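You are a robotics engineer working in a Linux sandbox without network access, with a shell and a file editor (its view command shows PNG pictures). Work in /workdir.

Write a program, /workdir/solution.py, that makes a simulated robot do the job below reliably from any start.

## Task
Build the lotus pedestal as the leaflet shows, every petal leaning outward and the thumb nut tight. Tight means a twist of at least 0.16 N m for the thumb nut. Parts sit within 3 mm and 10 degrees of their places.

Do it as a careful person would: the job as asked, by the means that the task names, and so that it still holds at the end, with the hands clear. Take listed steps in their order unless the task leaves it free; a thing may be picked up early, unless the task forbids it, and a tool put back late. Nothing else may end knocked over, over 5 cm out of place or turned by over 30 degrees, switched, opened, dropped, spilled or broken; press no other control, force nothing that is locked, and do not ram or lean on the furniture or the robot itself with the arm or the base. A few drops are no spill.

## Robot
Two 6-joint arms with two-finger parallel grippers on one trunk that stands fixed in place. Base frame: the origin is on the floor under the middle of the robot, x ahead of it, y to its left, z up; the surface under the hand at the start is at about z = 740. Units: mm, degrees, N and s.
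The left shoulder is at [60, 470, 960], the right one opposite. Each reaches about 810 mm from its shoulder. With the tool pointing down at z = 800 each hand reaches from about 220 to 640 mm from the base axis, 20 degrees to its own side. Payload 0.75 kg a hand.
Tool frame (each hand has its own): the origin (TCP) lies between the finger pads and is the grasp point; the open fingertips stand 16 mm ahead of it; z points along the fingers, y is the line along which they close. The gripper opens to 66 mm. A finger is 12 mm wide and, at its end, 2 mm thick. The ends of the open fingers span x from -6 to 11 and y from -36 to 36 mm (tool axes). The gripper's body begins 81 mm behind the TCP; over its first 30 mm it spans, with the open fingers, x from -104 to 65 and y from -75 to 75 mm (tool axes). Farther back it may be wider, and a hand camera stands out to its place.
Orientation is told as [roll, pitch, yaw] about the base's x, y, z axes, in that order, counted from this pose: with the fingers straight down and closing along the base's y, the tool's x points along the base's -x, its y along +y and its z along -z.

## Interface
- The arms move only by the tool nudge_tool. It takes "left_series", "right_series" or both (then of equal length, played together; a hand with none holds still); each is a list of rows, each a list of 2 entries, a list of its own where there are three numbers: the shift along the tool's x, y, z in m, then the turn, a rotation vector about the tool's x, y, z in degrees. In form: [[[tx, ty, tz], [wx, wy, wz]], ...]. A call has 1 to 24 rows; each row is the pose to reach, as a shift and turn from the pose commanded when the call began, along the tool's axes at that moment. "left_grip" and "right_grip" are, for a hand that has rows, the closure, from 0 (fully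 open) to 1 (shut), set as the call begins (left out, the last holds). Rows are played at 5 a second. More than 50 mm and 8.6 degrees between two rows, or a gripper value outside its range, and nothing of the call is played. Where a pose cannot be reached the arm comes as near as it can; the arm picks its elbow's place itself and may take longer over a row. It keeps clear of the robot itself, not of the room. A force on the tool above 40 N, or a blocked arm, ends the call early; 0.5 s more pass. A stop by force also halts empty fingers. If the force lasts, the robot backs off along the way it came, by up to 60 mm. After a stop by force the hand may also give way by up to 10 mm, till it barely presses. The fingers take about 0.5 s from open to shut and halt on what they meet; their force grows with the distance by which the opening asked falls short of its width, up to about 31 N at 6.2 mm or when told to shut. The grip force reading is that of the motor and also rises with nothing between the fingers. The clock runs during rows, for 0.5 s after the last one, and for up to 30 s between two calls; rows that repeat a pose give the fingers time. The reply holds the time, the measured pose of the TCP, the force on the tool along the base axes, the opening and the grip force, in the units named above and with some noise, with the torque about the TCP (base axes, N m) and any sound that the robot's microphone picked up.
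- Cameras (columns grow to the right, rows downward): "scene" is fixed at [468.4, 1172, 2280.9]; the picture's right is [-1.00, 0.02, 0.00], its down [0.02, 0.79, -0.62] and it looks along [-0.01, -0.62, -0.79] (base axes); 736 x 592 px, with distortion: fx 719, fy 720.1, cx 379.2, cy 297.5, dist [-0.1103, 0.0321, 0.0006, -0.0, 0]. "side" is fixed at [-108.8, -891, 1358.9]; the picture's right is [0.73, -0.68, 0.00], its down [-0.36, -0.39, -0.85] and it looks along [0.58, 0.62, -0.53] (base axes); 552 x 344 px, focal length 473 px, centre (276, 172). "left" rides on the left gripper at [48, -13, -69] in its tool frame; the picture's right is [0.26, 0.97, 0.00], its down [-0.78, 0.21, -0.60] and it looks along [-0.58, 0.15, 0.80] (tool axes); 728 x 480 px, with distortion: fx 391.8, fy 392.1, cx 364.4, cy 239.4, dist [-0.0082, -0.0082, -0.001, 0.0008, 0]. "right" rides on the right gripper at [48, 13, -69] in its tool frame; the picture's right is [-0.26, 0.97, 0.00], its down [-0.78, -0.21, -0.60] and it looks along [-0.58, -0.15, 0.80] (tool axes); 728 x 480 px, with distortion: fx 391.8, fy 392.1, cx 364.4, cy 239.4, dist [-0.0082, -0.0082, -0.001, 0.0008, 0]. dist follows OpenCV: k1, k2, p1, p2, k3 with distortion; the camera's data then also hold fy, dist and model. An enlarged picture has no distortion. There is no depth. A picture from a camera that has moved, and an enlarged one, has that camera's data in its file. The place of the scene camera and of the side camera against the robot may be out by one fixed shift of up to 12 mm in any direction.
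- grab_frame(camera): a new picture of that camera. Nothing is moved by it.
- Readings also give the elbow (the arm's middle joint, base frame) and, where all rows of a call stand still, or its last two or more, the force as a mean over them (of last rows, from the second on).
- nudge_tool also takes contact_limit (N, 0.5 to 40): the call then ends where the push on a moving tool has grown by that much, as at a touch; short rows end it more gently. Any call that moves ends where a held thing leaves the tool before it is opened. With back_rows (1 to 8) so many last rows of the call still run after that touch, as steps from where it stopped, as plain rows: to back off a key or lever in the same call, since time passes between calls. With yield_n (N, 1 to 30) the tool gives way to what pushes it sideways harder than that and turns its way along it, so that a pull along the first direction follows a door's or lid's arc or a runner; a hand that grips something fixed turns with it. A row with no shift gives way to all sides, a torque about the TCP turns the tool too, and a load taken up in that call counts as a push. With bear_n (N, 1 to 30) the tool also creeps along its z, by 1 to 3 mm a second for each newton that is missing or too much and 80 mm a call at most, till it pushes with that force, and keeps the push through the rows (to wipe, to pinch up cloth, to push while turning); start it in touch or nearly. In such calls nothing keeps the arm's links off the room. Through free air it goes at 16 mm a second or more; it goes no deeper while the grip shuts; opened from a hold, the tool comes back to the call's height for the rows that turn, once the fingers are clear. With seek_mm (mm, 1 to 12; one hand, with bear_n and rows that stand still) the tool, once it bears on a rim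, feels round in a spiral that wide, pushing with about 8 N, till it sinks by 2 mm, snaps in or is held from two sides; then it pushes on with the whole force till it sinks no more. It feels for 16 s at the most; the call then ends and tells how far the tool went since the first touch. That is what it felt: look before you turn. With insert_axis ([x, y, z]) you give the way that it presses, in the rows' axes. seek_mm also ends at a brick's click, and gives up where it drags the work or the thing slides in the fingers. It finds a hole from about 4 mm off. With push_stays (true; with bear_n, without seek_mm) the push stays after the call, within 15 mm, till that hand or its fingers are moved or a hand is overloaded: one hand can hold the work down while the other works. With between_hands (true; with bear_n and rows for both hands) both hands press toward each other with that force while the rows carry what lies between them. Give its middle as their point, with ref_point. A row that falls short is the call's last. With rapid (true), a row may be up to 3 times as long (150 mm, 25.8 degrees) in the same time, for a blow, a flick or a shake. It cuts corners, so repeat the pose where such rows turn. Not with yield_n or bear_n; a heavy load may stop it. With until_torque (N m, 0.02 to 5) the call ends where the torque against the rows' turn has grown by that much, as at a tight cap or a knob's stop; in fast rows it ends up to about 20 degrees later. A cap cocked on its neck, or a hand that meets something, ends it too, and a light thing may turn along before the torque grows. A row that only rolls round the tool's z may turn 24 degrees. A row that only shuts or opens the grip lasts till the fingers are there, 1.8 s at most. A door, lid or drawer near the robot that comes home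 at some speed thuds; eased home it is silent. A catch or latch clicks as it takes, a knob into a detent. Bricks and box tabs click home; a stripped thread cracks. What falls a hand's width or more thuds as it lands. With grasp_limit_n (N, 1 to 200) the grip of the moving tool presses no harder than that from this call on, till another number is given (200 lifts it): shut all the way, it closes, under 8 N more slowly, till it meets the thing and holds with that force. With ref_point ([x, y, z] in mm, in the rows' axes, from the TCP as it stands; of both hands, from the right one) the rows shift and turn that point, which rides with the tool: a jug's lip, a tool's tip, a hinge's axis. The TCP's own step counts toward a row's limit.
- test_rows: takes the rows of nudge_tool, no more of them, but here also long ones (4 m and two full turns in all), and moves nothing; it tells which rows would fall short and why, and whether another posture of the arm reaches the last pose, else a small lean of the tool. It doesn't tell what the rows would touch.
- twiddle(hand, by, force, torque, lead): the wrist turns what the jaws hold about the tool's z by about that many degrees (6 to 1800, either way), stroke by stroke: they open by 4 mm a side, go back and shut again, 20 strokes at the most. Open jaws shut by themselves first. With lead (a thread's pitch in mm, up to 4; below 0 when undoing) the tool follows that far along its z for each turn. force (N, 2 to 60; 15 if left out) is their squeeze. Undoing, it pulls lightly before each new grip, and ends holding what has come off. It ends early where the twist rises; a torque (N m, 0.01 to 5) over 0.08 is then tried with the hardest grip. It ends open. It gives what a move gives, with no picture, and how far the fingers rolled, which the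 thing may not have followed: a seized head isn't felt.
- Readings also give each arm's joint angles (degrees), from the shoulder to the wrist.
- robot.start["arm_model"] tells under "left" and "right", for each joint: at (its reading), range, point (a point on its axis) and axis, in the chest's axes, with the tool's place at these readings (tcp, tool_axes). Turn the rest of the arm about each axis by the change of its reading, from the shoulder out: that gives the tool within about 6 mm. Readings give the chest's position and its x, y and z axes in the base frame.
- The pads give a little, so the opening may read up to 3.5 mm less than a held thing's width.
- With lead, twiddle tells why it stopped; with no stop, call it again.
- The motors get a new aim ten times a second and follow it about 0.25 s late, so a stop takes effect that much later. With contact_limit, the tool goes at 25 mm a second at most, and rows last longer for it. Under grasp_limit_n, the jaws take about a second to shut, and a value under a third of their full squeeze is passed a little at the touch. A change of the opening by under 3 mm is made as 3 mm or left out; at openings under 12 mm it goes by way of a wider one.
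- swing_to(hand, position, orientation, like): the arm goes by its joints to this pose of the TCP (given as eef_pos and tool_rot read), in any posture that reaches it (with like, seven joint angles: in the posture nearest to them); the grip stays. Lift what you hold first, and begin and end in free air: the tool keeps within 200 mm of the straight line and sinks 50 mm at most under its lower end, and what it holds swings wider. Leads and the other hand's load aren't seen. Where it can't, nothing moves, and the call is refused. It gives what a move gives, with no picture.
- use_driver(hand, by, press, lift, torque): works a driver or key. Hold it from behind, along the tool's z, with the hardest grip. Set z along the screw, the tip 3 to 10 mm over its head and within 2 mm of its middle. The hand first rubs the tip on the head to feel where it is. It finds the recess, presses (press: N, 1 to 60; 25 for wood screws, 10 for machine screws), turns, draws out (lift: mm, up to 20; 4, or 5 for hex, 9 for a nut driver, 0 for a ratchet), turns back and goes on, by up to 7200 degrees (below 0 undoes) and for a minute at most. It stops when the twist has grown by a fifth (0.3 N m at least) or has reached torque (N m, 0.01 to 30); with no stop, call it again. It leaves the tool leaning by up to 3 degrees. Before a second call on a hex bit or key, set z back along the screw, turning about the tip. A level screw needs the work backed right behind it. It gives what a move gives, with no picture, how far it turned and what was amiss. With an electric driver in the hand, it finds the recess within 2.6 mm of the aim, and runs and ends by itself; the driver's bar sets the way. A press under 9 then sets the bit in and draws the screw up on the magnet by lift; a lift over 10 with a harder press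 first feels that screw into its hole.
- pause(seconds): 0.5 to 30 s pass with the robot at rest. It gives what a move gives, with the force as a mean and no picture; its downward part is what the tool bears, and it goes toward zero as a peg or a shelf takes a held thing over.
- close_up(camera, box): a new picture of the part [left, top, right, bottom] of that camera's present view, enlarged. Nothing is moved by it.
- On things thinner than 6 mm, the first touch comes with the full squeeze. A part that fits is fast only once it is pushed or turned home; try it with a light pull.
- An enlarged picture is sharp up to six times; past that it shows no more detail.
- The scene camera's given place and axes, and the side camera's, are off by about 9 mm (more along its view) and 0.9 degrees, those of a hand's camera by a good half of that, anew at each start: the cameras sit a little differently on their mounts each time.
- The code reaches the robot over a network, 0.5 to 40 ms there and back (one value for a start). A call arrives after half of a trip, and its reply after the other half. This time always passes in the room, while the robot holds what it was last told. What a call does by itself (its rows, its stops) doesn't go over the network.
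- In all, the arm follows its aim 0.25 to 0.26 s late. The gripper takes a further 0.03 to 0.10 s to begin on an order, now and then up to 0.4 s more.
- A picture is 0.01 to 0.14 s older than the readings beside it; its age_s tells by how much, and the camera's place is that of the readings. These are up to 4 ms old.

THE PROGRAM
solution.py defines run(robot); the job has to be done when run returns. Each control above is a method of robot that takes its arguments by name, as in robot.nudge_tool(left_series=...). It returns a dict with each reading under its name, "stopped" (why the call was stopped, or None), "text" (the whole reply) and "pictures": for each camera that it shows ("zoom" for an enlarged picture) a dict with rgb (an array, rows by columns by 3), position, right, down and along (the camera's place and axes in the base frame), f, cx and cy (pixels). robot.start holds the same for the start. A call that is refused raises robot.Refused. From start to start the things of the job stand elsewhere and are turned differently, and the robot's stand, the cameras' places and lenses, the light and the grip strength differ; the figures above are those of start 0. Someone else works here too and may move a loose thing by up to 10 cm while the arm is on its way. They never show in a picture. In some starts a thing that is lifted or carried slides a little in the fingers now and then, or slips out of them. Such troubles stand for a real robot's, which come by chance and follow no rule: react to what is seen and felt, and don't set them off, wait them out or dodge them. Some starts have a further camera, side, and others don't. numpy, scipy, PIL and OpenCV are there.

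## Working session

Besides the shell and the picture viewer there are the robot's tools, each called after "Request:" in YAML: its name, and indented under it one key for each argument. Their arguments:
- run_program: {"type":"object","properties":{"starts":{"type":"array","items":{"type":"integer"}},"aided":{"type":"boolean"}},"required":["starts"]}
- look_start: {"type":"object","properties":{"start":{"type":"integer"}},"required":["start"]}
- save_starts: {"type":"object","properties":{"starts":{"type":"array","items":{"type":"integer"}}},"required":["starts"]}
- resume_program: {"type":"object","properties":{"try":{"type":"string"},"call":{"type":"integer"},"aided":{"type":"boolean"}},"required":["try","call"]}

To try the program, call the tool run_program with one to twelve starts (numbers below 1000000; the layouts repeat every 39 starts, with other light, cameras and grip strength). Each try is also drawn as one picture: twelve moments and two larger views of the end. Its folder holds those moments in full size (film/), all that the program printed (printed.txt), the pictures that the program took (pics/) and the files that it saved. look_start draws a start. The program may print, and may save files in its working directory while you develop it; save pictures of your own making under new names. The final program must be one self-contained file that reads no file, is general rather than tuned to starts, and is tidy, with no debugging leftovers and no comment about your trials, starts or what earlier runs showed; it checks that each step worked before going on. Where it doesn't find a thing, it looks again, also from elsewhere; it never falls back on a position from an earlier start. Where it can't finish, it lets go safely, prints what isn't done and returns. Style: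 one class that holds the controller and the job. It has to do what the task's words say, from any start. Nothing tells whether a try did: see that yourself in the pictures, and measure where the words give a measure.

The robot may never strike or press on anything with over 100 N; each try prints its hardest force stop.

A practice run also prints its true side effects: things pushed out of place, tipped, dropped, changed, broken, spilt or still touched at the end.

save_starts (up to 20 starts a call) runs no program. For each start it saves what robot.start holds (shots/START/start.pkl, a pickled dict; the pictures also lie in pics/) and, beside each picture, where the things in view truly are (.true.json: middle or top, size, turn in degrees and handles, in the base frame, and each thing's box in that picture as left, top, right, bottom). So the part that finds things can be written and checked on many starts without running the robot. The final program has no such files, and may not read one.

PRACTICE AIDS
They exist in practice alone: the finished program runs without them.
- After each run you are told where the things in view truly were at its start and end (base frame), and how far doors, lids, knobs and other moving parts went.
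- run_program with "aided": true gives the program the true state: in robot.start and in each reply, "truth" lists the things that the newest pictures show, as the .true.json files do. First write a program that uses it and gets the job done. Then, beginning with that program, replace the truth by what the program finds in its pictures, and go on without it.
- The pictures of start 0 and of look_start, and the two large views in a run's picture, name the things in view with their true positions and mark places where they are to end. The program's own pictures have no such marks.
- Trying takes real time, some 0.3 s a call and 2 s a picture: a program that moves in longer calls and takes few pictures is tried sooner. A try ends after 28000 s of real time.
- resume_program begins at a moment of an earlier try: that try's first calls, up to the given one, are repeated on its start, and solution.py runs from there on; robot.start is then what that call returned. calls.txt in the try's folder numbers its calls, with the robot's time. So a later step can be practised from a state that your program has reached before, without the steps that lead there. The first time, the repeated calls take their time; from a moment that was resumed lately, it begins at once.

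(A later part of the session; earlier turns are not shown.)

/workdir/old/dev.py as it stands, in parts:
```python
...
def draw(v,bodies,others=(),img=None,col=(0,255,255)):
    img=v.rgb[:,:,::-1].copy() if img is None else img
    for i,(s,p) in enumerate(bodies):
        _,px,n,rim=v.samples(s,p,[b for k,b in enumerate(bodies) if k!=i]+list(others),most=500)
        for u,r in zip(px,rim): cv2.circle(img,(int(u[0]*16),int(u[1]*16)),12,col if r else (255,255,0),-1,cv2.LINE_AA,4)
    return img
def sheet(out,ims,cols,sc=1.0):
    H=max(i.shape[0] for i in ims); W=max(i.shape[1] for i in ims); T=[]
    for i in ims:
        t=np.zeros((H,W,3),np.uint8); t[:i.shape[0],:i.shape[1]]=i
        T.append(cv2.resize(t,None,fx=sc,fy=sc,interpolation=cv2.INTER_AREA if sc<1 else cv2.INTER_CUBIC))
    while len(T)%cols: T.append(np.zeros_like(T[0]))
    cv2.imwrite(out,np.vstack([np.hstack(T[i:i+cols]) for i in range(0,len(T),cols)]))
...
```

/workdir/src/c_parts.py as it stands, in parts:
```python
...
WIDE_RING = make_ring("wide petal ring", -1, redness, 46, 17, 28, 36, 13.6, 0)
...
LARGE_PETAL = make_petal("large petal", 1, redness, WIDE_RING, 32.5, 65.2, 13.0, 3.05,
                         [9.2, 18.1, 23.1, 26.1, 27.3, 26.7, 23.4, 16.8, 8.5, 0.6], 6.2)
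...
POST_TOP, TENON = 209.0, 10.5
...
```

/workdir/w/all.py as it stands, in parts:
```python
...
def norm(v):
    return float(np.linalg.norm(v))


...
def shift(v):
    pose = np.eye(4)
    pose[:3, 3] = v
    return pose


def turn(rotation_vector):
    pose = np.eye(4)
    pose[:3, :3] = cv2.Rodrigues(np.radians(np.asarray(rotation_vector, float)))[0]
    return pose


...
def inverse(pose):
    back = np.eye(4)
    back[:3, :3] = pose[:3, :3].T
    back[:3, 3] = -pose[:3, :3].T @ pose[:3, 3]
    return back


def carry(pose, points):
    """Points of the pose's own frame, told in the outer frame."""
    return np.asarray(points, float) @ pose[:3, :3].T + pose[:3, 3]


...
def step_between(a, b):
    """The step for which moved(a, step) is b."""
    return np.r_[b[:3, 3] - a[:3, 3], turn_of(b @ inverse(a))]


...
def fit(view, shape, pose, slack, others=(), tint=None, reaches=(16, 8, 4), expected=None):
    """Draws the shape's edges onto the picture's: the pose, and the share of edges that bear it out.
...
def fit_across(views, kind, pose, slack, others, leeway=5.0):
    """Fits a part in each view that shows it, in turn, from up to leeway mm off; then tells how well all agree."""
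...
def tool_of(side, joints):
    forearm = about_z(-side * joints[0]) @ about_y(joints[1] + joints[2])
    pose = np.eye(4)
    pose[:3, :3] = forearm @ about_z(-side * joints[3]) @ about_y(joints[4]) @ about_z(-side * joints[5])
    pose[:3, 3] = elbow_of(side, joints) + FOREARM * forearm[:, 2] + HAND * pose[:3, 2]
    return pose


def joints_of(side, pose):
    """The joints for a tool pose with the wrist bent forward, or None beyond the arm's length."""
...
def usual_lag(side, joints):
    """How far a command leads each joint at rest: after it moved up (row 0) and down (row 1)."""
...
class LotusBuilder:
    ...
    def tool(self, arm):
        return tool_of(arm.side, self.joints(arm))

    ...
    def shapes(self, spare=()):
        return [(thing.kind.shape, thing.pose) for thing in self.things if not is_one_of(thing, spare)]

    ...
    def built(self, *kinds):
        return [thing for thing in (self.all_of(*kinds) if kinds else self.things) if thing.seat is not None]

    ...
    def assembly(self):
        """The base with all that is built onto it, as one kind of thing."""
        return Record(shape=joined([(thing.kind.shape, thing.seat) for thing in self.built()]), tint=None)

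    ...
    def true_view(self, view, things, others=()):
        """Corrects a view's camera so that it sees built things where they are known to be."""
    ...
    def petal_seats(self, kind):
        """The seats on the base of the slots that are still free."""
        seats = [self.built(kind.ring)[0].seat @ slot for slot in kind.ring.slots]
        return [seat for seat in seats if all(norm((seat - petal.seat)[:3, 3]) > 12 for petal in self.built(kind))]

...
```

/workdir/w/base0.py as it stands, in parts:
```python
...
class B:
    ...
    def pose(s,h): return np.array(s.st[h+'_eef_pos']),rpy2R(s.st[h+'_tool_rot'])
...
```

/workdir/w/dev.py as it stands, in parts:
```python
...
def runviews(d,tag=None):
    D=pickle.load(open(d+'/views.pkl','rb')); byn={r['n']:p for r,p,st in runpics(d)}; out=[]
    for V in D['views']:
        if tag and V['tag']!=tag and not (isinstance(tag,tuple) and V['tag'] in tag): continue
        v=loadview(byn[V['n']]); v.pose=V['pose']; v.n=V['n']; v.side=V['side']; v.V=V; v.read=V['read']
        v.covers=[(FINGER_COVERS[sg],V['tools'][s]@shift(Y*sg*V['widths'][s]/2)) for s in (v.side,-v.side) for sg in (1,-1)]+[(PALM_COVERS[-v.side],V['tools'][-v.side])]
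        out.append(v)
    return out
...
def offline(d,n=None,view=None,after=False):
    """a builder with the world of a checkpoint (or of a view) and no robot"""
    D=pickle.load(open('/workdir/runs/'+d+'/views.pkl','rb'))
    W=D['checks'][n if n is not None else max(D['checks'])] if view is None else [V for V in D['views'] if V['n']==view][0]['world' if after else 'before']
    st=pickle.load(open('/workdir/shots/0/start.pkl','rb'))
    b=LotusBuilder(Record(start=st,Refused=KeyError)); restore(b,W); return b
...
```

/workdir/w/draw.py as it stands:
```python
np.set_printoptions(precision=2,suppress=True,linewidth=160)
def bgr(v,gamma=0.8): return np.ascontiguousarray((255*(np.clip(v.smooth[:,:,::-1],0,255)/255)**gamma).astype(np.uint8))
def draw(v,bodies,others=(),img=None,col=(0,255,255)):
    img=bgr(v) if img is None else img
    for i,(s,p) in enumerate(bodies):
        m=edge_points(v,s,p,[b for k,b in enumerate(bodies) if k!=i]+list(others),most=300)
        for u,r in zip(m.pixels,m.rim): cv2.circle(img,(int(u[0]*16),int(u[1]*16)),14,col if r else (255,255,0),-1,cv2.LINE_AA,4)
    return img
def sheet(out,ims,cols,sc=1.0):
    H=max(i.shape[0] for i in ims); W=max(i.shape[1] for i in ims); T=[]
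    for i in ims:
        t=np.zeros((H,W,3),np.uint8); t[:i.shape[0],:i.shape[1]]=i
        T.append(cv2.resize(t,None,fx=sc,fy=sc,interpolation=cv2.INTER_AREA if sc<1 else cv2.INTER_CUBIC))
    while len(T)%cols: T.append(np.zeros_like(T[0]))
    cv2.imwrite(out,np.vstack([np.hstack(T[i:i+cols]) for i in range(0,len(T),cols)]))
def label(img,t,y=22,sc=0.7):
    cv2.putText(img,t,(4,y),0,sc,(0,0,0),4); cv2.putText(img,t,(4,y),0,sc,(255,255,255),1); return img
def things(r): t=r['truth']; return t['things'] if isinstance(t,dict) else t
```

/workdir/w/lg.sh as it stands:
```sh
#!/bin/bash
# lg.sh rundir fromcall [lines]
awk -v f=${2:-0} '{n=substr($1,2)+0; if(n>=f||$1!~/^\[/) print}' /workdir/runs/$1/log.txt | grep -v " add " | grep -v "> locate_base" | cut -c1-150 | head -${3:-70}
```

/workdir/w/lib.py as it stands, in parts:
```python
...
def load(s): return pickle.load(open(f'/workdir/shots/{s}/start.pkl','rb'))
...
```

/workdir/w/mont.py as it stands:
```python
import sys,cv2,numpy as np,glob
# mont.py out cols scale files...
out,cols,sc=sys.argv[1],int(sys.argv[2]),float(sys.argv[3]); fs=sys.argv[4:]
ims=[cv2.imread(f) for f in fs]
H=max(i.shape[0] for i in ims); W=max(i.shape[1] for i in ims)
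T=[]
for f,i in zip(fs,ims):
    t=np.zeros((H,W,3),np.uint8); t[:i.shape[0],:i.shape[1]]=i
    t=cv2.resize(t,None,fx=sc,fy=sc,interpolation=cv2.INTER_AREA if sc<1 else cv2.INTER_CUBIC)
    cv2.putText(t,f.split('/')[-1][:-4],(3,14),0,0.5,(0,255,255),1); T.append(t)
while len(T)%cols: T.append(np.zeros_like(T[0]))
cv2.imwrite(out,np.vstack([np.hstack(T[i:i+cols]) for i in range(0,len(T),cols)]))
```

```bash
cd /workdir && cat > w/t.py <<'EOF'
exec(open('/workdir/w/refit.py').read())
for d,first in (('018_start1',195),('018_start0',226)):
  VS=[v for v in runviews('/workdir/runs/'+d) if v.V.get('world') and v.n>first and v.V['tag'] in('insert','confirm_petal','arrange_base','locate_base','shift_base')]
  for v in VS[:36 if d[-1]=='1' else 8]:
    b=offline(d,view=v.n,after=True); v.pose=v.V['true_pose']
    held=[(a.load.kind.shape,v.V['tools'][s]@a.load.hold) for s,a in b.arms.items() if a.load]
    row=[]
    for k,slot in enumerate(WIDE_RING.slots):
        seat=b.built(WIDE_RING)[0].seat@slot; pose=b.base.pose@seat@turn(Y*3)
        there=[p for p in b.built(LARGE_PETAL) if norm((p.seat-seat)[:3,3])<12]
        f=[fit(v,LARGE_PETAL.shape,pose,[1,1,1,2,3,2],b.shapes(there)+held,t,(10,6,4)) for t in (None,redness)]
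        row.append(f"{'*' if there else ' '}{f[0].support:.2f}/{f[1].support:.2f}({f[0].share:.1f})")
    print(v.n,v.V['tag'][:7].ljust(7),round(norm(v.pose[:3,3]-b.base.pose[:3,3]-Z*120)),*row)
EOF
python3 w/t.py
```

```text
208 insert  378  0.32/0.28(0.3)  0.44/0.43(0.6)  0.09/0.08(0.7)  0.21/0.16(0.7)  0.27/0.20(0.5)  0.34/0.23(0.7)
212 insert  153  0.23/0.23(0.4)  0.19/0.18(0.3)  0.23/0.22(0.5)  0.21/0.05(0.4)  0.19/0.17(0.2)  0.00/0.00(0.0)
215 insert  232  0.17/0.14(0.5)  0.18/0.19(0.6)  0.16/0.15(0.4)  0.23/0.12(0.2)  0.22/0.16(0.4)  0.13/0.12(0.6)
226 insert  230  0.15/0.13(0.5)  0.28/0.26(0.6)  0.18/0.17(0.3)  0.26/0.15(0.2)  0.25/0.19(0.4)  0.14/0.11(0.6)
230 insert  380  0.26/0.23(0.5)  0.32/0.31(0.5)  0.19/0.15(0.5)  0.41/0.37(0.4)  0.24/0.17(0.6)  0.27/0.20(0.7)
234 insert  155  0.26/0.25(0.4)  0.19/0.18(0.4)  0.21/0.20(0.5)  0.20/0.09(0.4)  0.21/0.14(0.2)  0.00/0.00(0.0)
237 insert  233  0.14/0.15(0.6)  0.23/0.22(0.6)  0.19/0.17(0.4)  0.21/0.13(0.3)  0.24/0.19(0.4)  0.16/0.11(0.6)
240 insert  233  0.18/0.17(0.4)  0.22/0.21(0.6)  0.51/0.44(0.6)  0.21/0.15(0.4)  0.26/0.19(0.4)  0.14/0.11(0.6)
243 confirm 233  0.16/0.15(0.4)  0.20/0.20(0.6) *0.68/0.65(0.8)  0.19/0.13(0.7)  0.26/0.19(0.4)  0.14/0.10(0.6)
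269 insert  379  0.30/0.27(0.5)  0.33/0.30(0.4) *0.79/0.79(0.7)  0.11/0.08(0.4)  0.42/0.33(0.3)  0.35/0.31(0.2)
273 insert  149  0.23/0.21(0.2)  0.06/0.03(0.1) *0.88/0.82(0.4)  0.23/0.18(0.5)  0.18/0.14(0.6)  0.10/0.09(0.2)
275 insert  155  0.31/0.33(0.1)  0.27/0.23(0.3) *0.78/0.77(0.7)  0.19/0.18(0.4)  0.28/0.05(0.2)  0.31/0.29(0.2)
286 insert  152  0.38/0.37(0.1)  0.13/0.06(0.1) *0.78/0.77(0.3)  0.23/0.20(0.3)  0.32/0.05(0.2)  0.31/0.31(0.2)
289 insert  379  0.27/0.22(0.5)  0.39/0.39(0.5) *0.82/0.78(0.7)  0.29/0.21(0.4)  0.25/0.19(0.6)  0.29/0.22(0.7)
293 insert  206  0.37/0.22(0.1)  0.34/0.32(0.3) *0.69/0.67(0.7)  0.33/0.20(0.4)  0.22/0.04(0.4)  0.19/0.11(0.7)
295 insert  147  0.09/0.09(0.3)  0.05/0.03(0.1) *0.90/0.83(0.4)  0.19/0.18(0.5)  0.21/0.17(0.5)  0.10/0.12(0.2)
302 insert  145  0.10/0.09(0.2)  0.07/0.05(0.1) *0.87/0.84(0.2)  0.69/0.68(0.5)  0.21/0.17(0.5)  0.14/0.13(0.2)
305 confirm 145  0.00/0.00(0.0)  0.05/0.04(0.1) *0.87/0.83(0.4) *0.71/0.70(0.6)  0.19/0.13(0.5)  0.02/0.02(0.1)
328 insert  379  0.26/0.21(0.4)  0.26/0.26(0.5) *0.74/0.71(0.7) *0.84/0.83(0.7)  0.28/0.18(0.5)  0.30/0.20(0.7)
333 insert  186  0.23/0.22(0.6)  0.14/0.12(0.4) *0.86/0.86(0.2) *0.91/0.90(0.4)  0.17/0.17(0.5)  0.15/0.10(0.4)
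335 insert  162  0.23/0.20(0.6)  0.21/0.20(0.5) *0.76/0.81(0.2) *0.73/0.73(0.4)  0.22/0.18(0.6)  0.16/0.17(0.6)
339 insert  162  0.22/0.19(0.6)  0.81/0.80(0.5) *0.79/0.78(0.4) *0.67/0.67(0.4)  0.23/0.18(0.5)  0.21/0.18(0.6)
342 confirm 161  0.21/0.20(0.6) *0.77/0.77(0.7) *0.74/0.78(0.4) *0.73/0.76(0.2)  0.34/0.32(0.2)  0.20/0.20(0.4)
344 arrange 381  0.48/0.48(0.5) *0.55/0.52(0.6) *0.62/0.61(0.4) *0.73/0.71(0.4)  0.22/0.16(0.7)  0.12/0.09(0.7)
346 shift_b 185  0.32/0.23(0.2) *0.82/0.80(0.4) *0.81/0.79(0.3) *0.93/0.88(0.0)  0.30/0.28(0.3)  0.08/0.07(0.7)
357 locate_ 379  0.26/0.21(0.6) *0.79/0.78(0.6) *0.71/0.65(0.5) *0.66/0.64(0.4)  0.30/0.21(0.7)  0.19/0.17(0.6)
381 insert  381  0.38/0.34(0.3) *0.79/0.78(0.2) *0.71/0.68(0.4) *0.62/0.61(0.5)  0.22/0.19(0.7)  0.17/0.15(0.6)
385 insert  214  0.39/0.34(0.2) *0.69/0.63(0.2) *0.54/0.47(0.5) *0.61/0.58(0.6)  0.17/0.14(0.4)  0.27/0.24(0.2)
387 insert  246  0.29/0.21(0.1) *0.83/0.84(0.2) *0.76/0.65(0.6) *0.57/0.54(0.6)  0.25/0.24(0.5)  0.21/0.16(0.4)
392 insert  244  0.10/0.08(0.2) *0.79/0.77(0.2) *0.84/0.77(0.2) *0.61/0.57(0.6)  0.54/0.52(0.4)  0.10/0.09(0.2)
395 confirm 243  0.09/0.06(0.3) *0.77/0.82(0.2) *0.86/0.78(0.3) *0.60/0.55(0.6) *0.49/0.49(0.6)  0.12/0.09(0.3)
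450 insert  380  0.36/0.25(0.6) *0.82/0.82(0.7) *0.85/0.83(0.3) *0.68/0.62(0.5) *0.71/0.69(0.6)  0.25/0.20(0.6)
454 insert  215  0.36/0.25(0.3) *0.70/0.69(0.2) *0.65/0.63(0.2) *0.56/0.51(0.4) *0.52/0.51(0.5)  0.26/0.16(0.4)
457 insert  202  0.20/0.16(0.6) *0.79/0.76(0.4) *0.79/0.77(0.3) *0.85/0.84(0.4) *0.92/0.91(0.4)  0.24/0.22(0.4)
469 insert  201  0.16/0.14(0.6) *0.74/0.72(0.4) *0.76/0.72(0.3) *0.86/0.85(0.3) *0.85/0.81(0.4)  0.79/0.77(0.5)
472 confirm 200  0.16/0.10(0.7) *0.73/0.70(0.4) *0.00/0.00(0.0) *0.90/0.86(0.2) *0.92/0.90(0.4) *0.73/0.75(0.7)
227 insert  241  0.25/0.16(0.5)  0.20/0.17(0.4)  0.14/0.15(0.6)  0.45/0.39(0.6)  0.21/0.13(0.4)  0.26/0.13(0.3)
230 confirm 242  0.30/0.21(0.5)  0.22/0.18(0.4)  0.15/0.19(0.6)  0.55/0.45(0.7)  0.19/0.11(0.7)  0.27/0.14(0.4)
255 insert  380  0.00/0.00(0.0)  0.49/0.42(0.2)  0.35/0.31(0.5)  0.79/0.79(0.7)  0.29/0.18(0.6)  0.00/0.00(0.0)
259 insert  163  0.24/0.19(0.3)  0.15/0.14(0.6)  0.15/0.13(0.7)  0.74/0.74(0.5)  0.24/0.14(0.3)  0.37/0.30(0.2)
261 insert  241  0.26/0.17(0.5)  0.21/0.14(0.7)  0.17/0.18(0.6)  0.61/0.52(0.6)  0.23/0.21(0.3)  0.28/0.15(0.2)
272 insert  240  0.24/0.14(0.5)  0.21/0.16(0.4)  0.24/0.17(0.6)  0.42/0.36(0.5)  0.15/0.09(0.1)  0.23/0.11(0.3)
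275 insert  378  0.30/0.21(0.7)  0.21/0.20(0.6)  0.44/0.44(0.6)  0.59/0.71(0.6)  0.27/0.13(0.5)  0.32/0.27(0.5)
276 locate_ 378  0.33/0.19(0.7)  0.30/0.20(0.6)  0.39/0.39(0.5)  0.68/0.53(0.7)  0.34/0.16(0.4)  0.44/0.37(0.5)
```

```bash
cd /workdir && bash w/lg.sh 018_start1 206 75 | grep -v "take\|meeting\|plan_\|inspect\|fetch" | cut -c1-110 | head -52; python3 w/mont.py w/a.png 3 0.75 runs/018_start1/d0{212,215,226,273,275,286}.jpg
```

```text
[206 315s]  measure_load right -> 0.77 [0.5 1.4 -0.9 1.2 -0.1 -3.6]
[206 315s] > insert right
[215 339s]  true_view view212 -> 0.69
[215 339s]  true_view view215 -> 0.75
[215 339s]  true_view view212 -> 0.82
[215 339s]  true_view view215 -> 0.84
[215 339s]  measure_load right -> 0.70 [0.3 -1.5 -0.9 -1.9 -0.2 0.7]
[220 344s]  settle right -> 2.54
[225 359s]  lower right -> 11.68
[226 359s]  true_view view226 -> 0.81
[226 359s]  measure_load right -> 0.63 [-1.4 1.3 -1.4 -0.3 -1.6 -0.6]
[227 361s]  !! insert RuntimeError('the large petal missed its slot')
[227 361s] > insert right
[237 383s]  true_view view234 -> 0.72
[237 383s]  true_view view237 -> 0.73
[237 383s]  true_view view234 -> 0.83
[237 383s]  true_view view237 -> 0.83
[237 383s]  measure_load right -> 0.71 [1.5 -1.2 1.2 0.3 1.8 -0.0]
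[238 384s]  settle right -> 0.36
[239 386s]  lower right -> 0.26
[240 386s]  true_view view240 -> 0.82
[240 386s]  measure_load right -> 0.59 [0.1 1.1 -0.6 -0.2 -0.0 0.5]
[241 387s]  grip right -> 21.60
[242 389s]  > confirm_petal left large petal [-36.0 0.2 109.0 0.0 0.0 179.6]
[243 389s]   true_view view243 -> 0.75
[250 402s]   settle left -> 1.11
[252 404s]   settle left -> 1.83
[253 406s]   grip left -> 53.20
[255 407s]   measure_load left -> 0.83 [-1.3 0.2 0.2 -1.2 -0.3 -0.7]
[255 407s] > hand_over left
[258 416s]  measure_load left -> 0.83 [0.5 0.7 0.3 -0.1 -0.7 0.3]
[262 420s]  settle right -> 1.54
[263 421s]  grip right -> 6.00
[264 422s]  grip left -> 65.00
[266 425s]  grip left -> 65.00
[267 425s]  measure_load right -> 0.85 [0.1 -2.4 -4.2 2.8 0.2 0.7]
[267 425s] > insert right
[275 439s]  true_view view273 -> 0.74
[275 439s]  true_view view275 -> 0.70
[275 439s]  true_view view273 -> 0.77
[275 439s]  true_view view275 -> 0.74
[275 439s]  measure_load right -> 0.73 [0.5 1.7 -1.2 0.2 0.1 1.9]
[280 444s]  settle right -> 0.79
[285 459s]  lower right -> 8.71
[286 459s]  true_view view286 -> 0.66
[286 459s]  measure_load right -> 0.74 [-0.1 0.0 0.4 -0.6 1.5 -0.1]
[287 460s]  !! insert RuntimeError('the large petal missed its slot')
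[287 460s] > insert right
[295 471s]  true_view view293 -> 0.72
[295 471s]  true_view view295 -> 0.78
[295 471s]  true_view view293 -> 0.75
[295 471s]  true_view view295 -> 0.80
```

View /workdir/w/a.png

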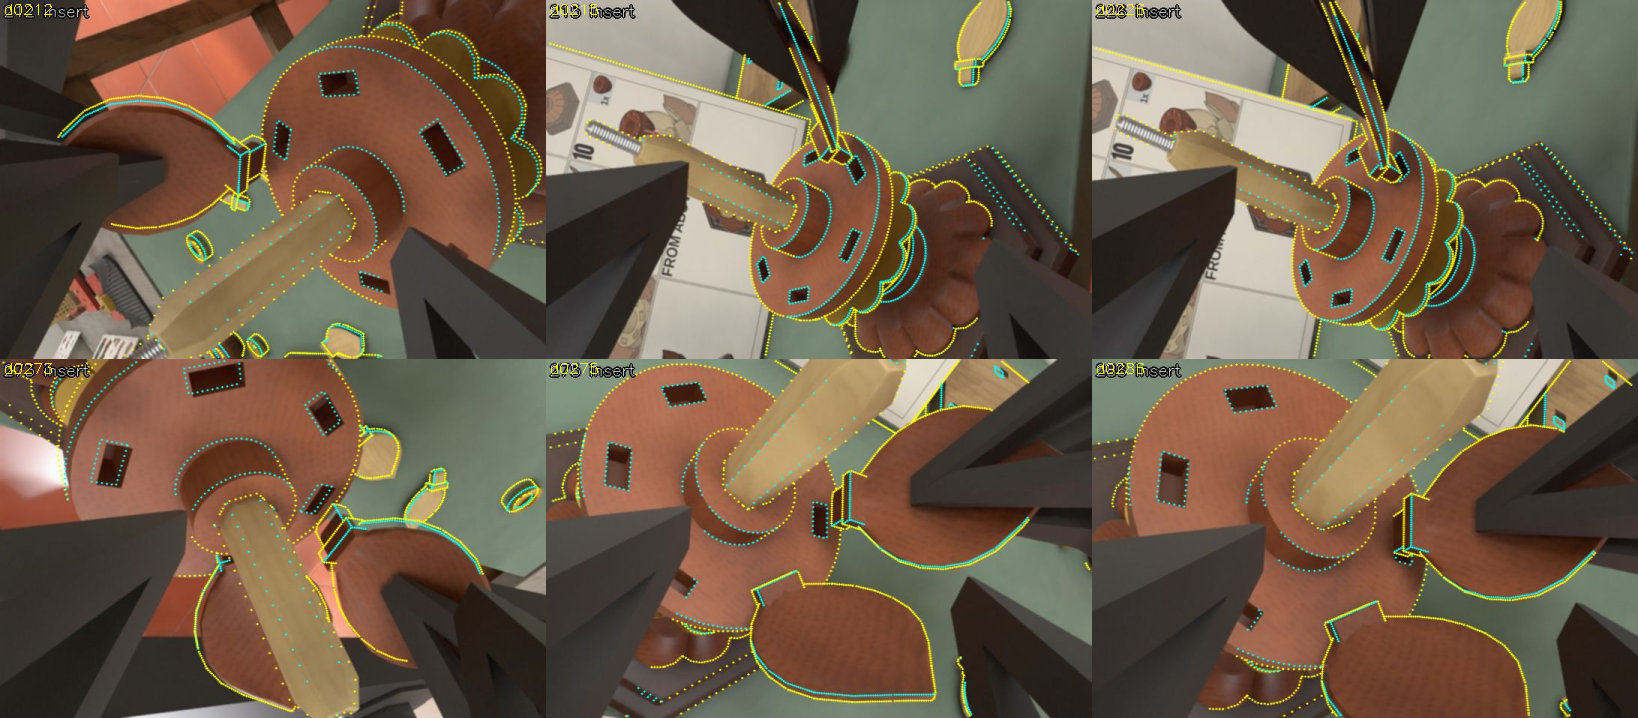

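```bash
cd /workdir && cat > w/t.py <<'EOF'
exec(open('/workdir/w/dev.py').read())
d='018_start1'
L=pickle.load(open('/workdir/runs/'+d+'/log.pkl','rb'))
for view,last in ((215,222),(237,239),(275,282),(295,301),(457,464)):
    b=offline(d,view=view,after=True); arm=b.arms[-1]; hold=arm.load.hold
    ten=carry(b.tool(arm)@hold,-Z*TENON)
    slot=min((b.base.pose@s for s in b.petal_seats(LARGE_PETAL)),key=lambda p:norm(p[:3,3]-ten))
    print('view',view)
    for e in L:
        if view-5<=e['n']<=last and 'read' in e and 'right_series' in e['kw']:
            q=e['read'][-1]+arm.offsets; P=inverse(slot)@tool_of(-1,q)@hold; t=carry(P,-Z*TENON)
            goal=joints_of(-1,shift(Z*(t[2]+TENON))@slot@inverse(hold))
            print(e['n'],e['kw']['right_series'],'tenon',t,'jerr',q-goal,'lead',e['aim'][-1]-e['read'][-1],e['right_ft_force'])
print(q,usual_lag(-1,q),arm.learnt_lag)
EOF
python3 w/t.py
```

```text
view 215
210 2 tenon [ 1.28  2.74 11.16] jerr [-1.02  0.17 -1.41  5.35  2.02 -5.2 ] lead [-0.12  0.02  0.09 -0.25 -0.56  0.1 ] [0.4, 0.2, 2.6]
216 4 tenon [0.91 0.76 2.  ] jerr [ 0.02  0.   -0.21  0.46  0.64 -0.37] lead [ 0.12 -0.17  0.39 -0.61 -0.91  0.59] [0.1, 0.7, 2.5]
217 1 tenon [ 0.07 -0.8   1.28] jerr [ 0.02 -0.09  0.25 -0.17 -0.46  0.  ] lead [ 0.12 -2.09  0.01 -0.09 -0.11  0.07] [2.7, 5.2, -1.6]
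218 1 tenon [ 0.09 -1.27  2.5 ] jerr [ 0.04  0.03 -0.12  0.5  -0.   -0.05] lead [ 0.1  -2.17 -0.88 -0.44  0.34  0.37] [0.1, -1.1, -3.7]
219 1 tenon [0.77 1.36 2.13] jerr [ 0.09 -0.05  0.04 -0.51  0.42  0.69] lead [ 0.05 -2.2   0.03  0.22 -0.02 -0.45] [3.6, 4.8, -1.5]
220 1 tenon [-1.7  -1.63  4.58] jerr [ 0.08  0.21 -0.16 -0.35 -0.36  0.26] lead [-0.23 -2.23 -0.7   0.1  -0.41 -0.14] [1.0, 1.4, -3.2]
221 5 tenon [-3.95 -2.11 -0.25] jerr [ 0.01  0.17  0.58 -2.6  -2.02  2.69] lead [-0.2   1.09  0.42 -0.13 -0.32  0.34] [-3.0, -2.6, 14.5]
view 237
232 2 tenon [-0.86  0.8   9.76] jerr [ 0.9   0.46 -0.42 -3.67  1.26  4.35] lead [ 0.1   0.02 -0.13 -0.19 -0.    0.03] [0.4, 0.9, 2.4]
238 3 tenon [0.22 0.07 3.46] jerr [ 0.18  0.04 -0.03 -0.63  0.25  0.76] lead [-0.37 -2.29  0.19  0.54 -0.69 -0.81] [2.1, 4.0, -0.9]
239 5 tenon [ -0.79  -0.13 -10.17] jerr [-0.12  0.01  0.09 -0.06 -0.43  0.34] lead [-0.13  0.13  0.17 -0.63 -0.34  0.4 ] [-0.6, 0.1, 5.1]
view 275
270 13 tenon [-1.39 -1.2  25.47] jerr [ 0.29 -0.01 -0.08 -0.3  -0.02  1.98] lead [ 0.   -0.24  0.09  0.32 -0.24 -0.12] [0.8, 0.7, 1.8]
271 2 tenon [-0.58  0.28 12.47] jerr [ 0.03  0.13 -0.21 -0.07  0.1   1.87] lead [-0.13 -0.38  0.2   0.07 -0.32  0.11] [2.0, -0.8, 2.0]
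276 3 tenon [0.29 1.01 3.68] jerr [ 0.   -0.01 -0.05 -0.19 -0.17  0.32] lead [-0.2  -0.24  0.24  0.49 -0.23 -0.54] [0.8, 0.3, 2.9]
277 1 tenon [ 0.53 -0.73  2.34] jerr [-0.03 -0.12  0.21  0.06 -0.01  0.11] lead [-0.17 -0.2  -0.01  0.33  0.2  -0.14] [2.1, 0.1, 1.5]
278 1 tenon [ 0.96 -0.74  2.11] jerr [-0.1  -0.1   0.17  0.04  0.13  0.14] lead [-0.1  -0.19 -0.81 -0.15  0.16 -0.13] [-4.4, -2.8, -0.1]
279 1 tenon [0.55 0.06 2.14] jerr [-0.02  0.01 -0.09 -0.25  0.14  0.15] lead [ 0.12 -0.3  -0.74  0.03  0.15 -0.15] [-4.7, -3.2, 0.8]
280 1 tenon [-0.7  -0.35  2.79] jerr [ 0.07  0.06 -0.08  0.02  0.06  0.05] lead [ 0.03 -2.21 -0.71  0.25  0.15 -0.14] [-1.1, 0.0, -2.9]
281 5 tenon [-1.97  2.51 -1.94] jerr [-0.11  0.09  0.34  1.47 -0.91 -1.46] lead [-0.09  0.65  0.38 -0.12 -0.5  -0.31] [-0.6, -2.2, 12.1]
view 295
290 2 tenon [ 1.35 -1.65 23.18] jerr [-0.03 -0.23  0.27 -0.12  0.19 -1.8 ] lead [-0.01 -2.37  0.05  0.12 -0.08  0.01] [5.4, 4.0, -1.4]
291 2 tenon [ 1.86 -1.32 11.3 ] jerr [-0.2  -0.17  0.25  0.12  0.35 -2.52] lead [-0.18 -0.18  0.09  0.4  -0.28 -0.01] [0.5, 0.8, 2.1]
296 3 tenon [-0.07 -0.8   3.45] jerr [-0.05  0.02  0.02  0.21  0.21 -0.37] lead [ 0.12 -0.22  0.11  0.2  -0.5   0.48] [0.2, 0.3, 2.2]
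297 1 tenon [-0.17  0.58  2.9 ] jerr [ 0.04 -0.02  0.04 -0.   -0.22 -0.06] lead [ 0.08 -0.23  0.06  0.02 -0.22  0.25] [2.2, 0.5, 1.7]
298 5 tenon [-0.3   3.06 -3.42] jerr [-0.24  0.1   0.16  1.01 -0.63 -1.35] lead [ 0.05  0.55  0.41  0.22 -0.69 -0.14] [-1.2, -4.7, 11.6]
300 6 tenon [  0.69   0.86 -10.72] jerr [-0.06 -0.09  0.15  0.04 -0.28 -0.01] lead [ 0.14 -2.35 -0.04  0.23 -0.05  0.32] [5.9, 4.2, -1.6]
301 1 tenon [  0.35   0.45 -10.91] jerr [-0.03 -0.08  0.17  0.12 -0.25 -0.28] lead [ 0.1   0.07 -0.75  0.41  0.18 -0.22] [-3.9, -3.7, 0.8]
view 457
452 2 tenon [-1.57  2.29 10.99] jerr [-0.29  1.16 -1.9  -0.47  1.76 -0.49] lead [ 0.11 -0.35  0.19  0.24 -0.43 -0.07] [0.8, 0.4, 2.3]
458 3 tenon [0.51 1.38 1.94] jerr [-0.04  0.04 -0.24 -0.45  0.09  0.08] lead [ 0.04 -2.58  0.31  0.51 -0.3  -0.07] [6.2, 4.7, -1.1]
459 1 tenon [0.34 0.9  2.55] jerr [ 0.   -0.03 -0.09 -0.33 -0.05 -0.01] lead [ 0.03 -2.57  0.35  0.75 -0.23 -0.06] [5.9, 3.4, -1.8]
460 1 tenon [ 0.06 -1.32  3.24] jerr [ 0.   -0.12  0.36  0.43 -0.12 -0.18] lead [ 0.03 -2.42 -0.01  0.29  0.16  0.02] [5.2, 2.7, -2.4]
461 1 tenon [ 1.39 -1.04  2.47] jerr [ 0.02 -0.26  0.37 -0.11 -0.05 -0.19] lead [ 0.02 -0.44 -1.05 -0.18  0.26  0.13] [-3.7, -2.5, -1.2]
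462 1 tenon [-0.72  1.26  4.79] jerr [ 0.02  0.01 -0.05 -0.08 -0.28 -0.5 ] lead [ 0.01 -0.3  -0.83 -0.05  0.34  0.14] [-5.6, -3.3, -0.4]
463 5 tenon [-1.13  2.52 -1.3 ] jerr [-0.28 -0.05  0.46  0.95 -0.75 -1.6 ] lead [ 0.05  0.81  0.28  0.04 -0.66  0.1 ] [-0.2, -4.8, 13.1]
[  34.12   25.59   96.91   48.05   59.03 -165.03] [[ 0.15 -0.26  0.15  0.25  0.1   0.2 ]
 [-0.18 -2.12 -0.55 -0.22 -0.35 -0.2 ]] [[-0.07 -0.04  0.29 -0.06 -0.03 -0.02]
 [-0.11 -0.36 -0.15  0.03 -0.22  0.05]]
```

```bash
cd /workdir && cat > w/t.py <<'EOF'
exec(open('/workdir/w/dev.py').read())
ims=[]
for d,n in (('018_start5',221),('018_start4',208),('018_start5',208),('018_start1',346)):
    vs=[v for v in runviews('/workdir/runs/'+d) if v.n==n]
    if not vs: continue
    v=vs[0]; b=offline(d,view=n); held=[(a.load.kind.shape,b.tool(a)@a.load.hold) for a in b.arms.values() if a.load]
    whole=b.assembly(); p0=v.pose.copy()
    s=b.true_view(v,b.built(),held); print(d,n,s,step_between(p0,v.pose))
    f=fit_across([v],whole,b.base.pose,[3,3,2.5,.5,.5,1.5],held); print(f.support,f.share,f.length,step_between(b.base.pose,f.pose))
    ims.append(draw(v,[(whole.shape,f.pose)],held))
sheet('/workdir/w/a.png',ims,2,1)
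EOF
python3 w/t.py
```

```text
018_start5 221 0.34357209600318583 [0. 0. 0. 0. 0. 0.]
0.31426898392935526 0.09230869230769231 2349.211701163111 [0. 0. 0. 0. 0. 0.]
018_start5 208 0.0 [0. 0. 0. 0. 0. 0.]
0.0 1e-06 0.0 [0. 0. 0. 0. 0. 0.]
018_start1 346 0.6732044278384479 [-0.36  2.95  0.04 -0.47 -0.34  1.07]
0.6632072550812983 0.21153946153846154 4686.637362785989 [-0.05  0.22 -0.02  0.09  0.01 -0.06]
```

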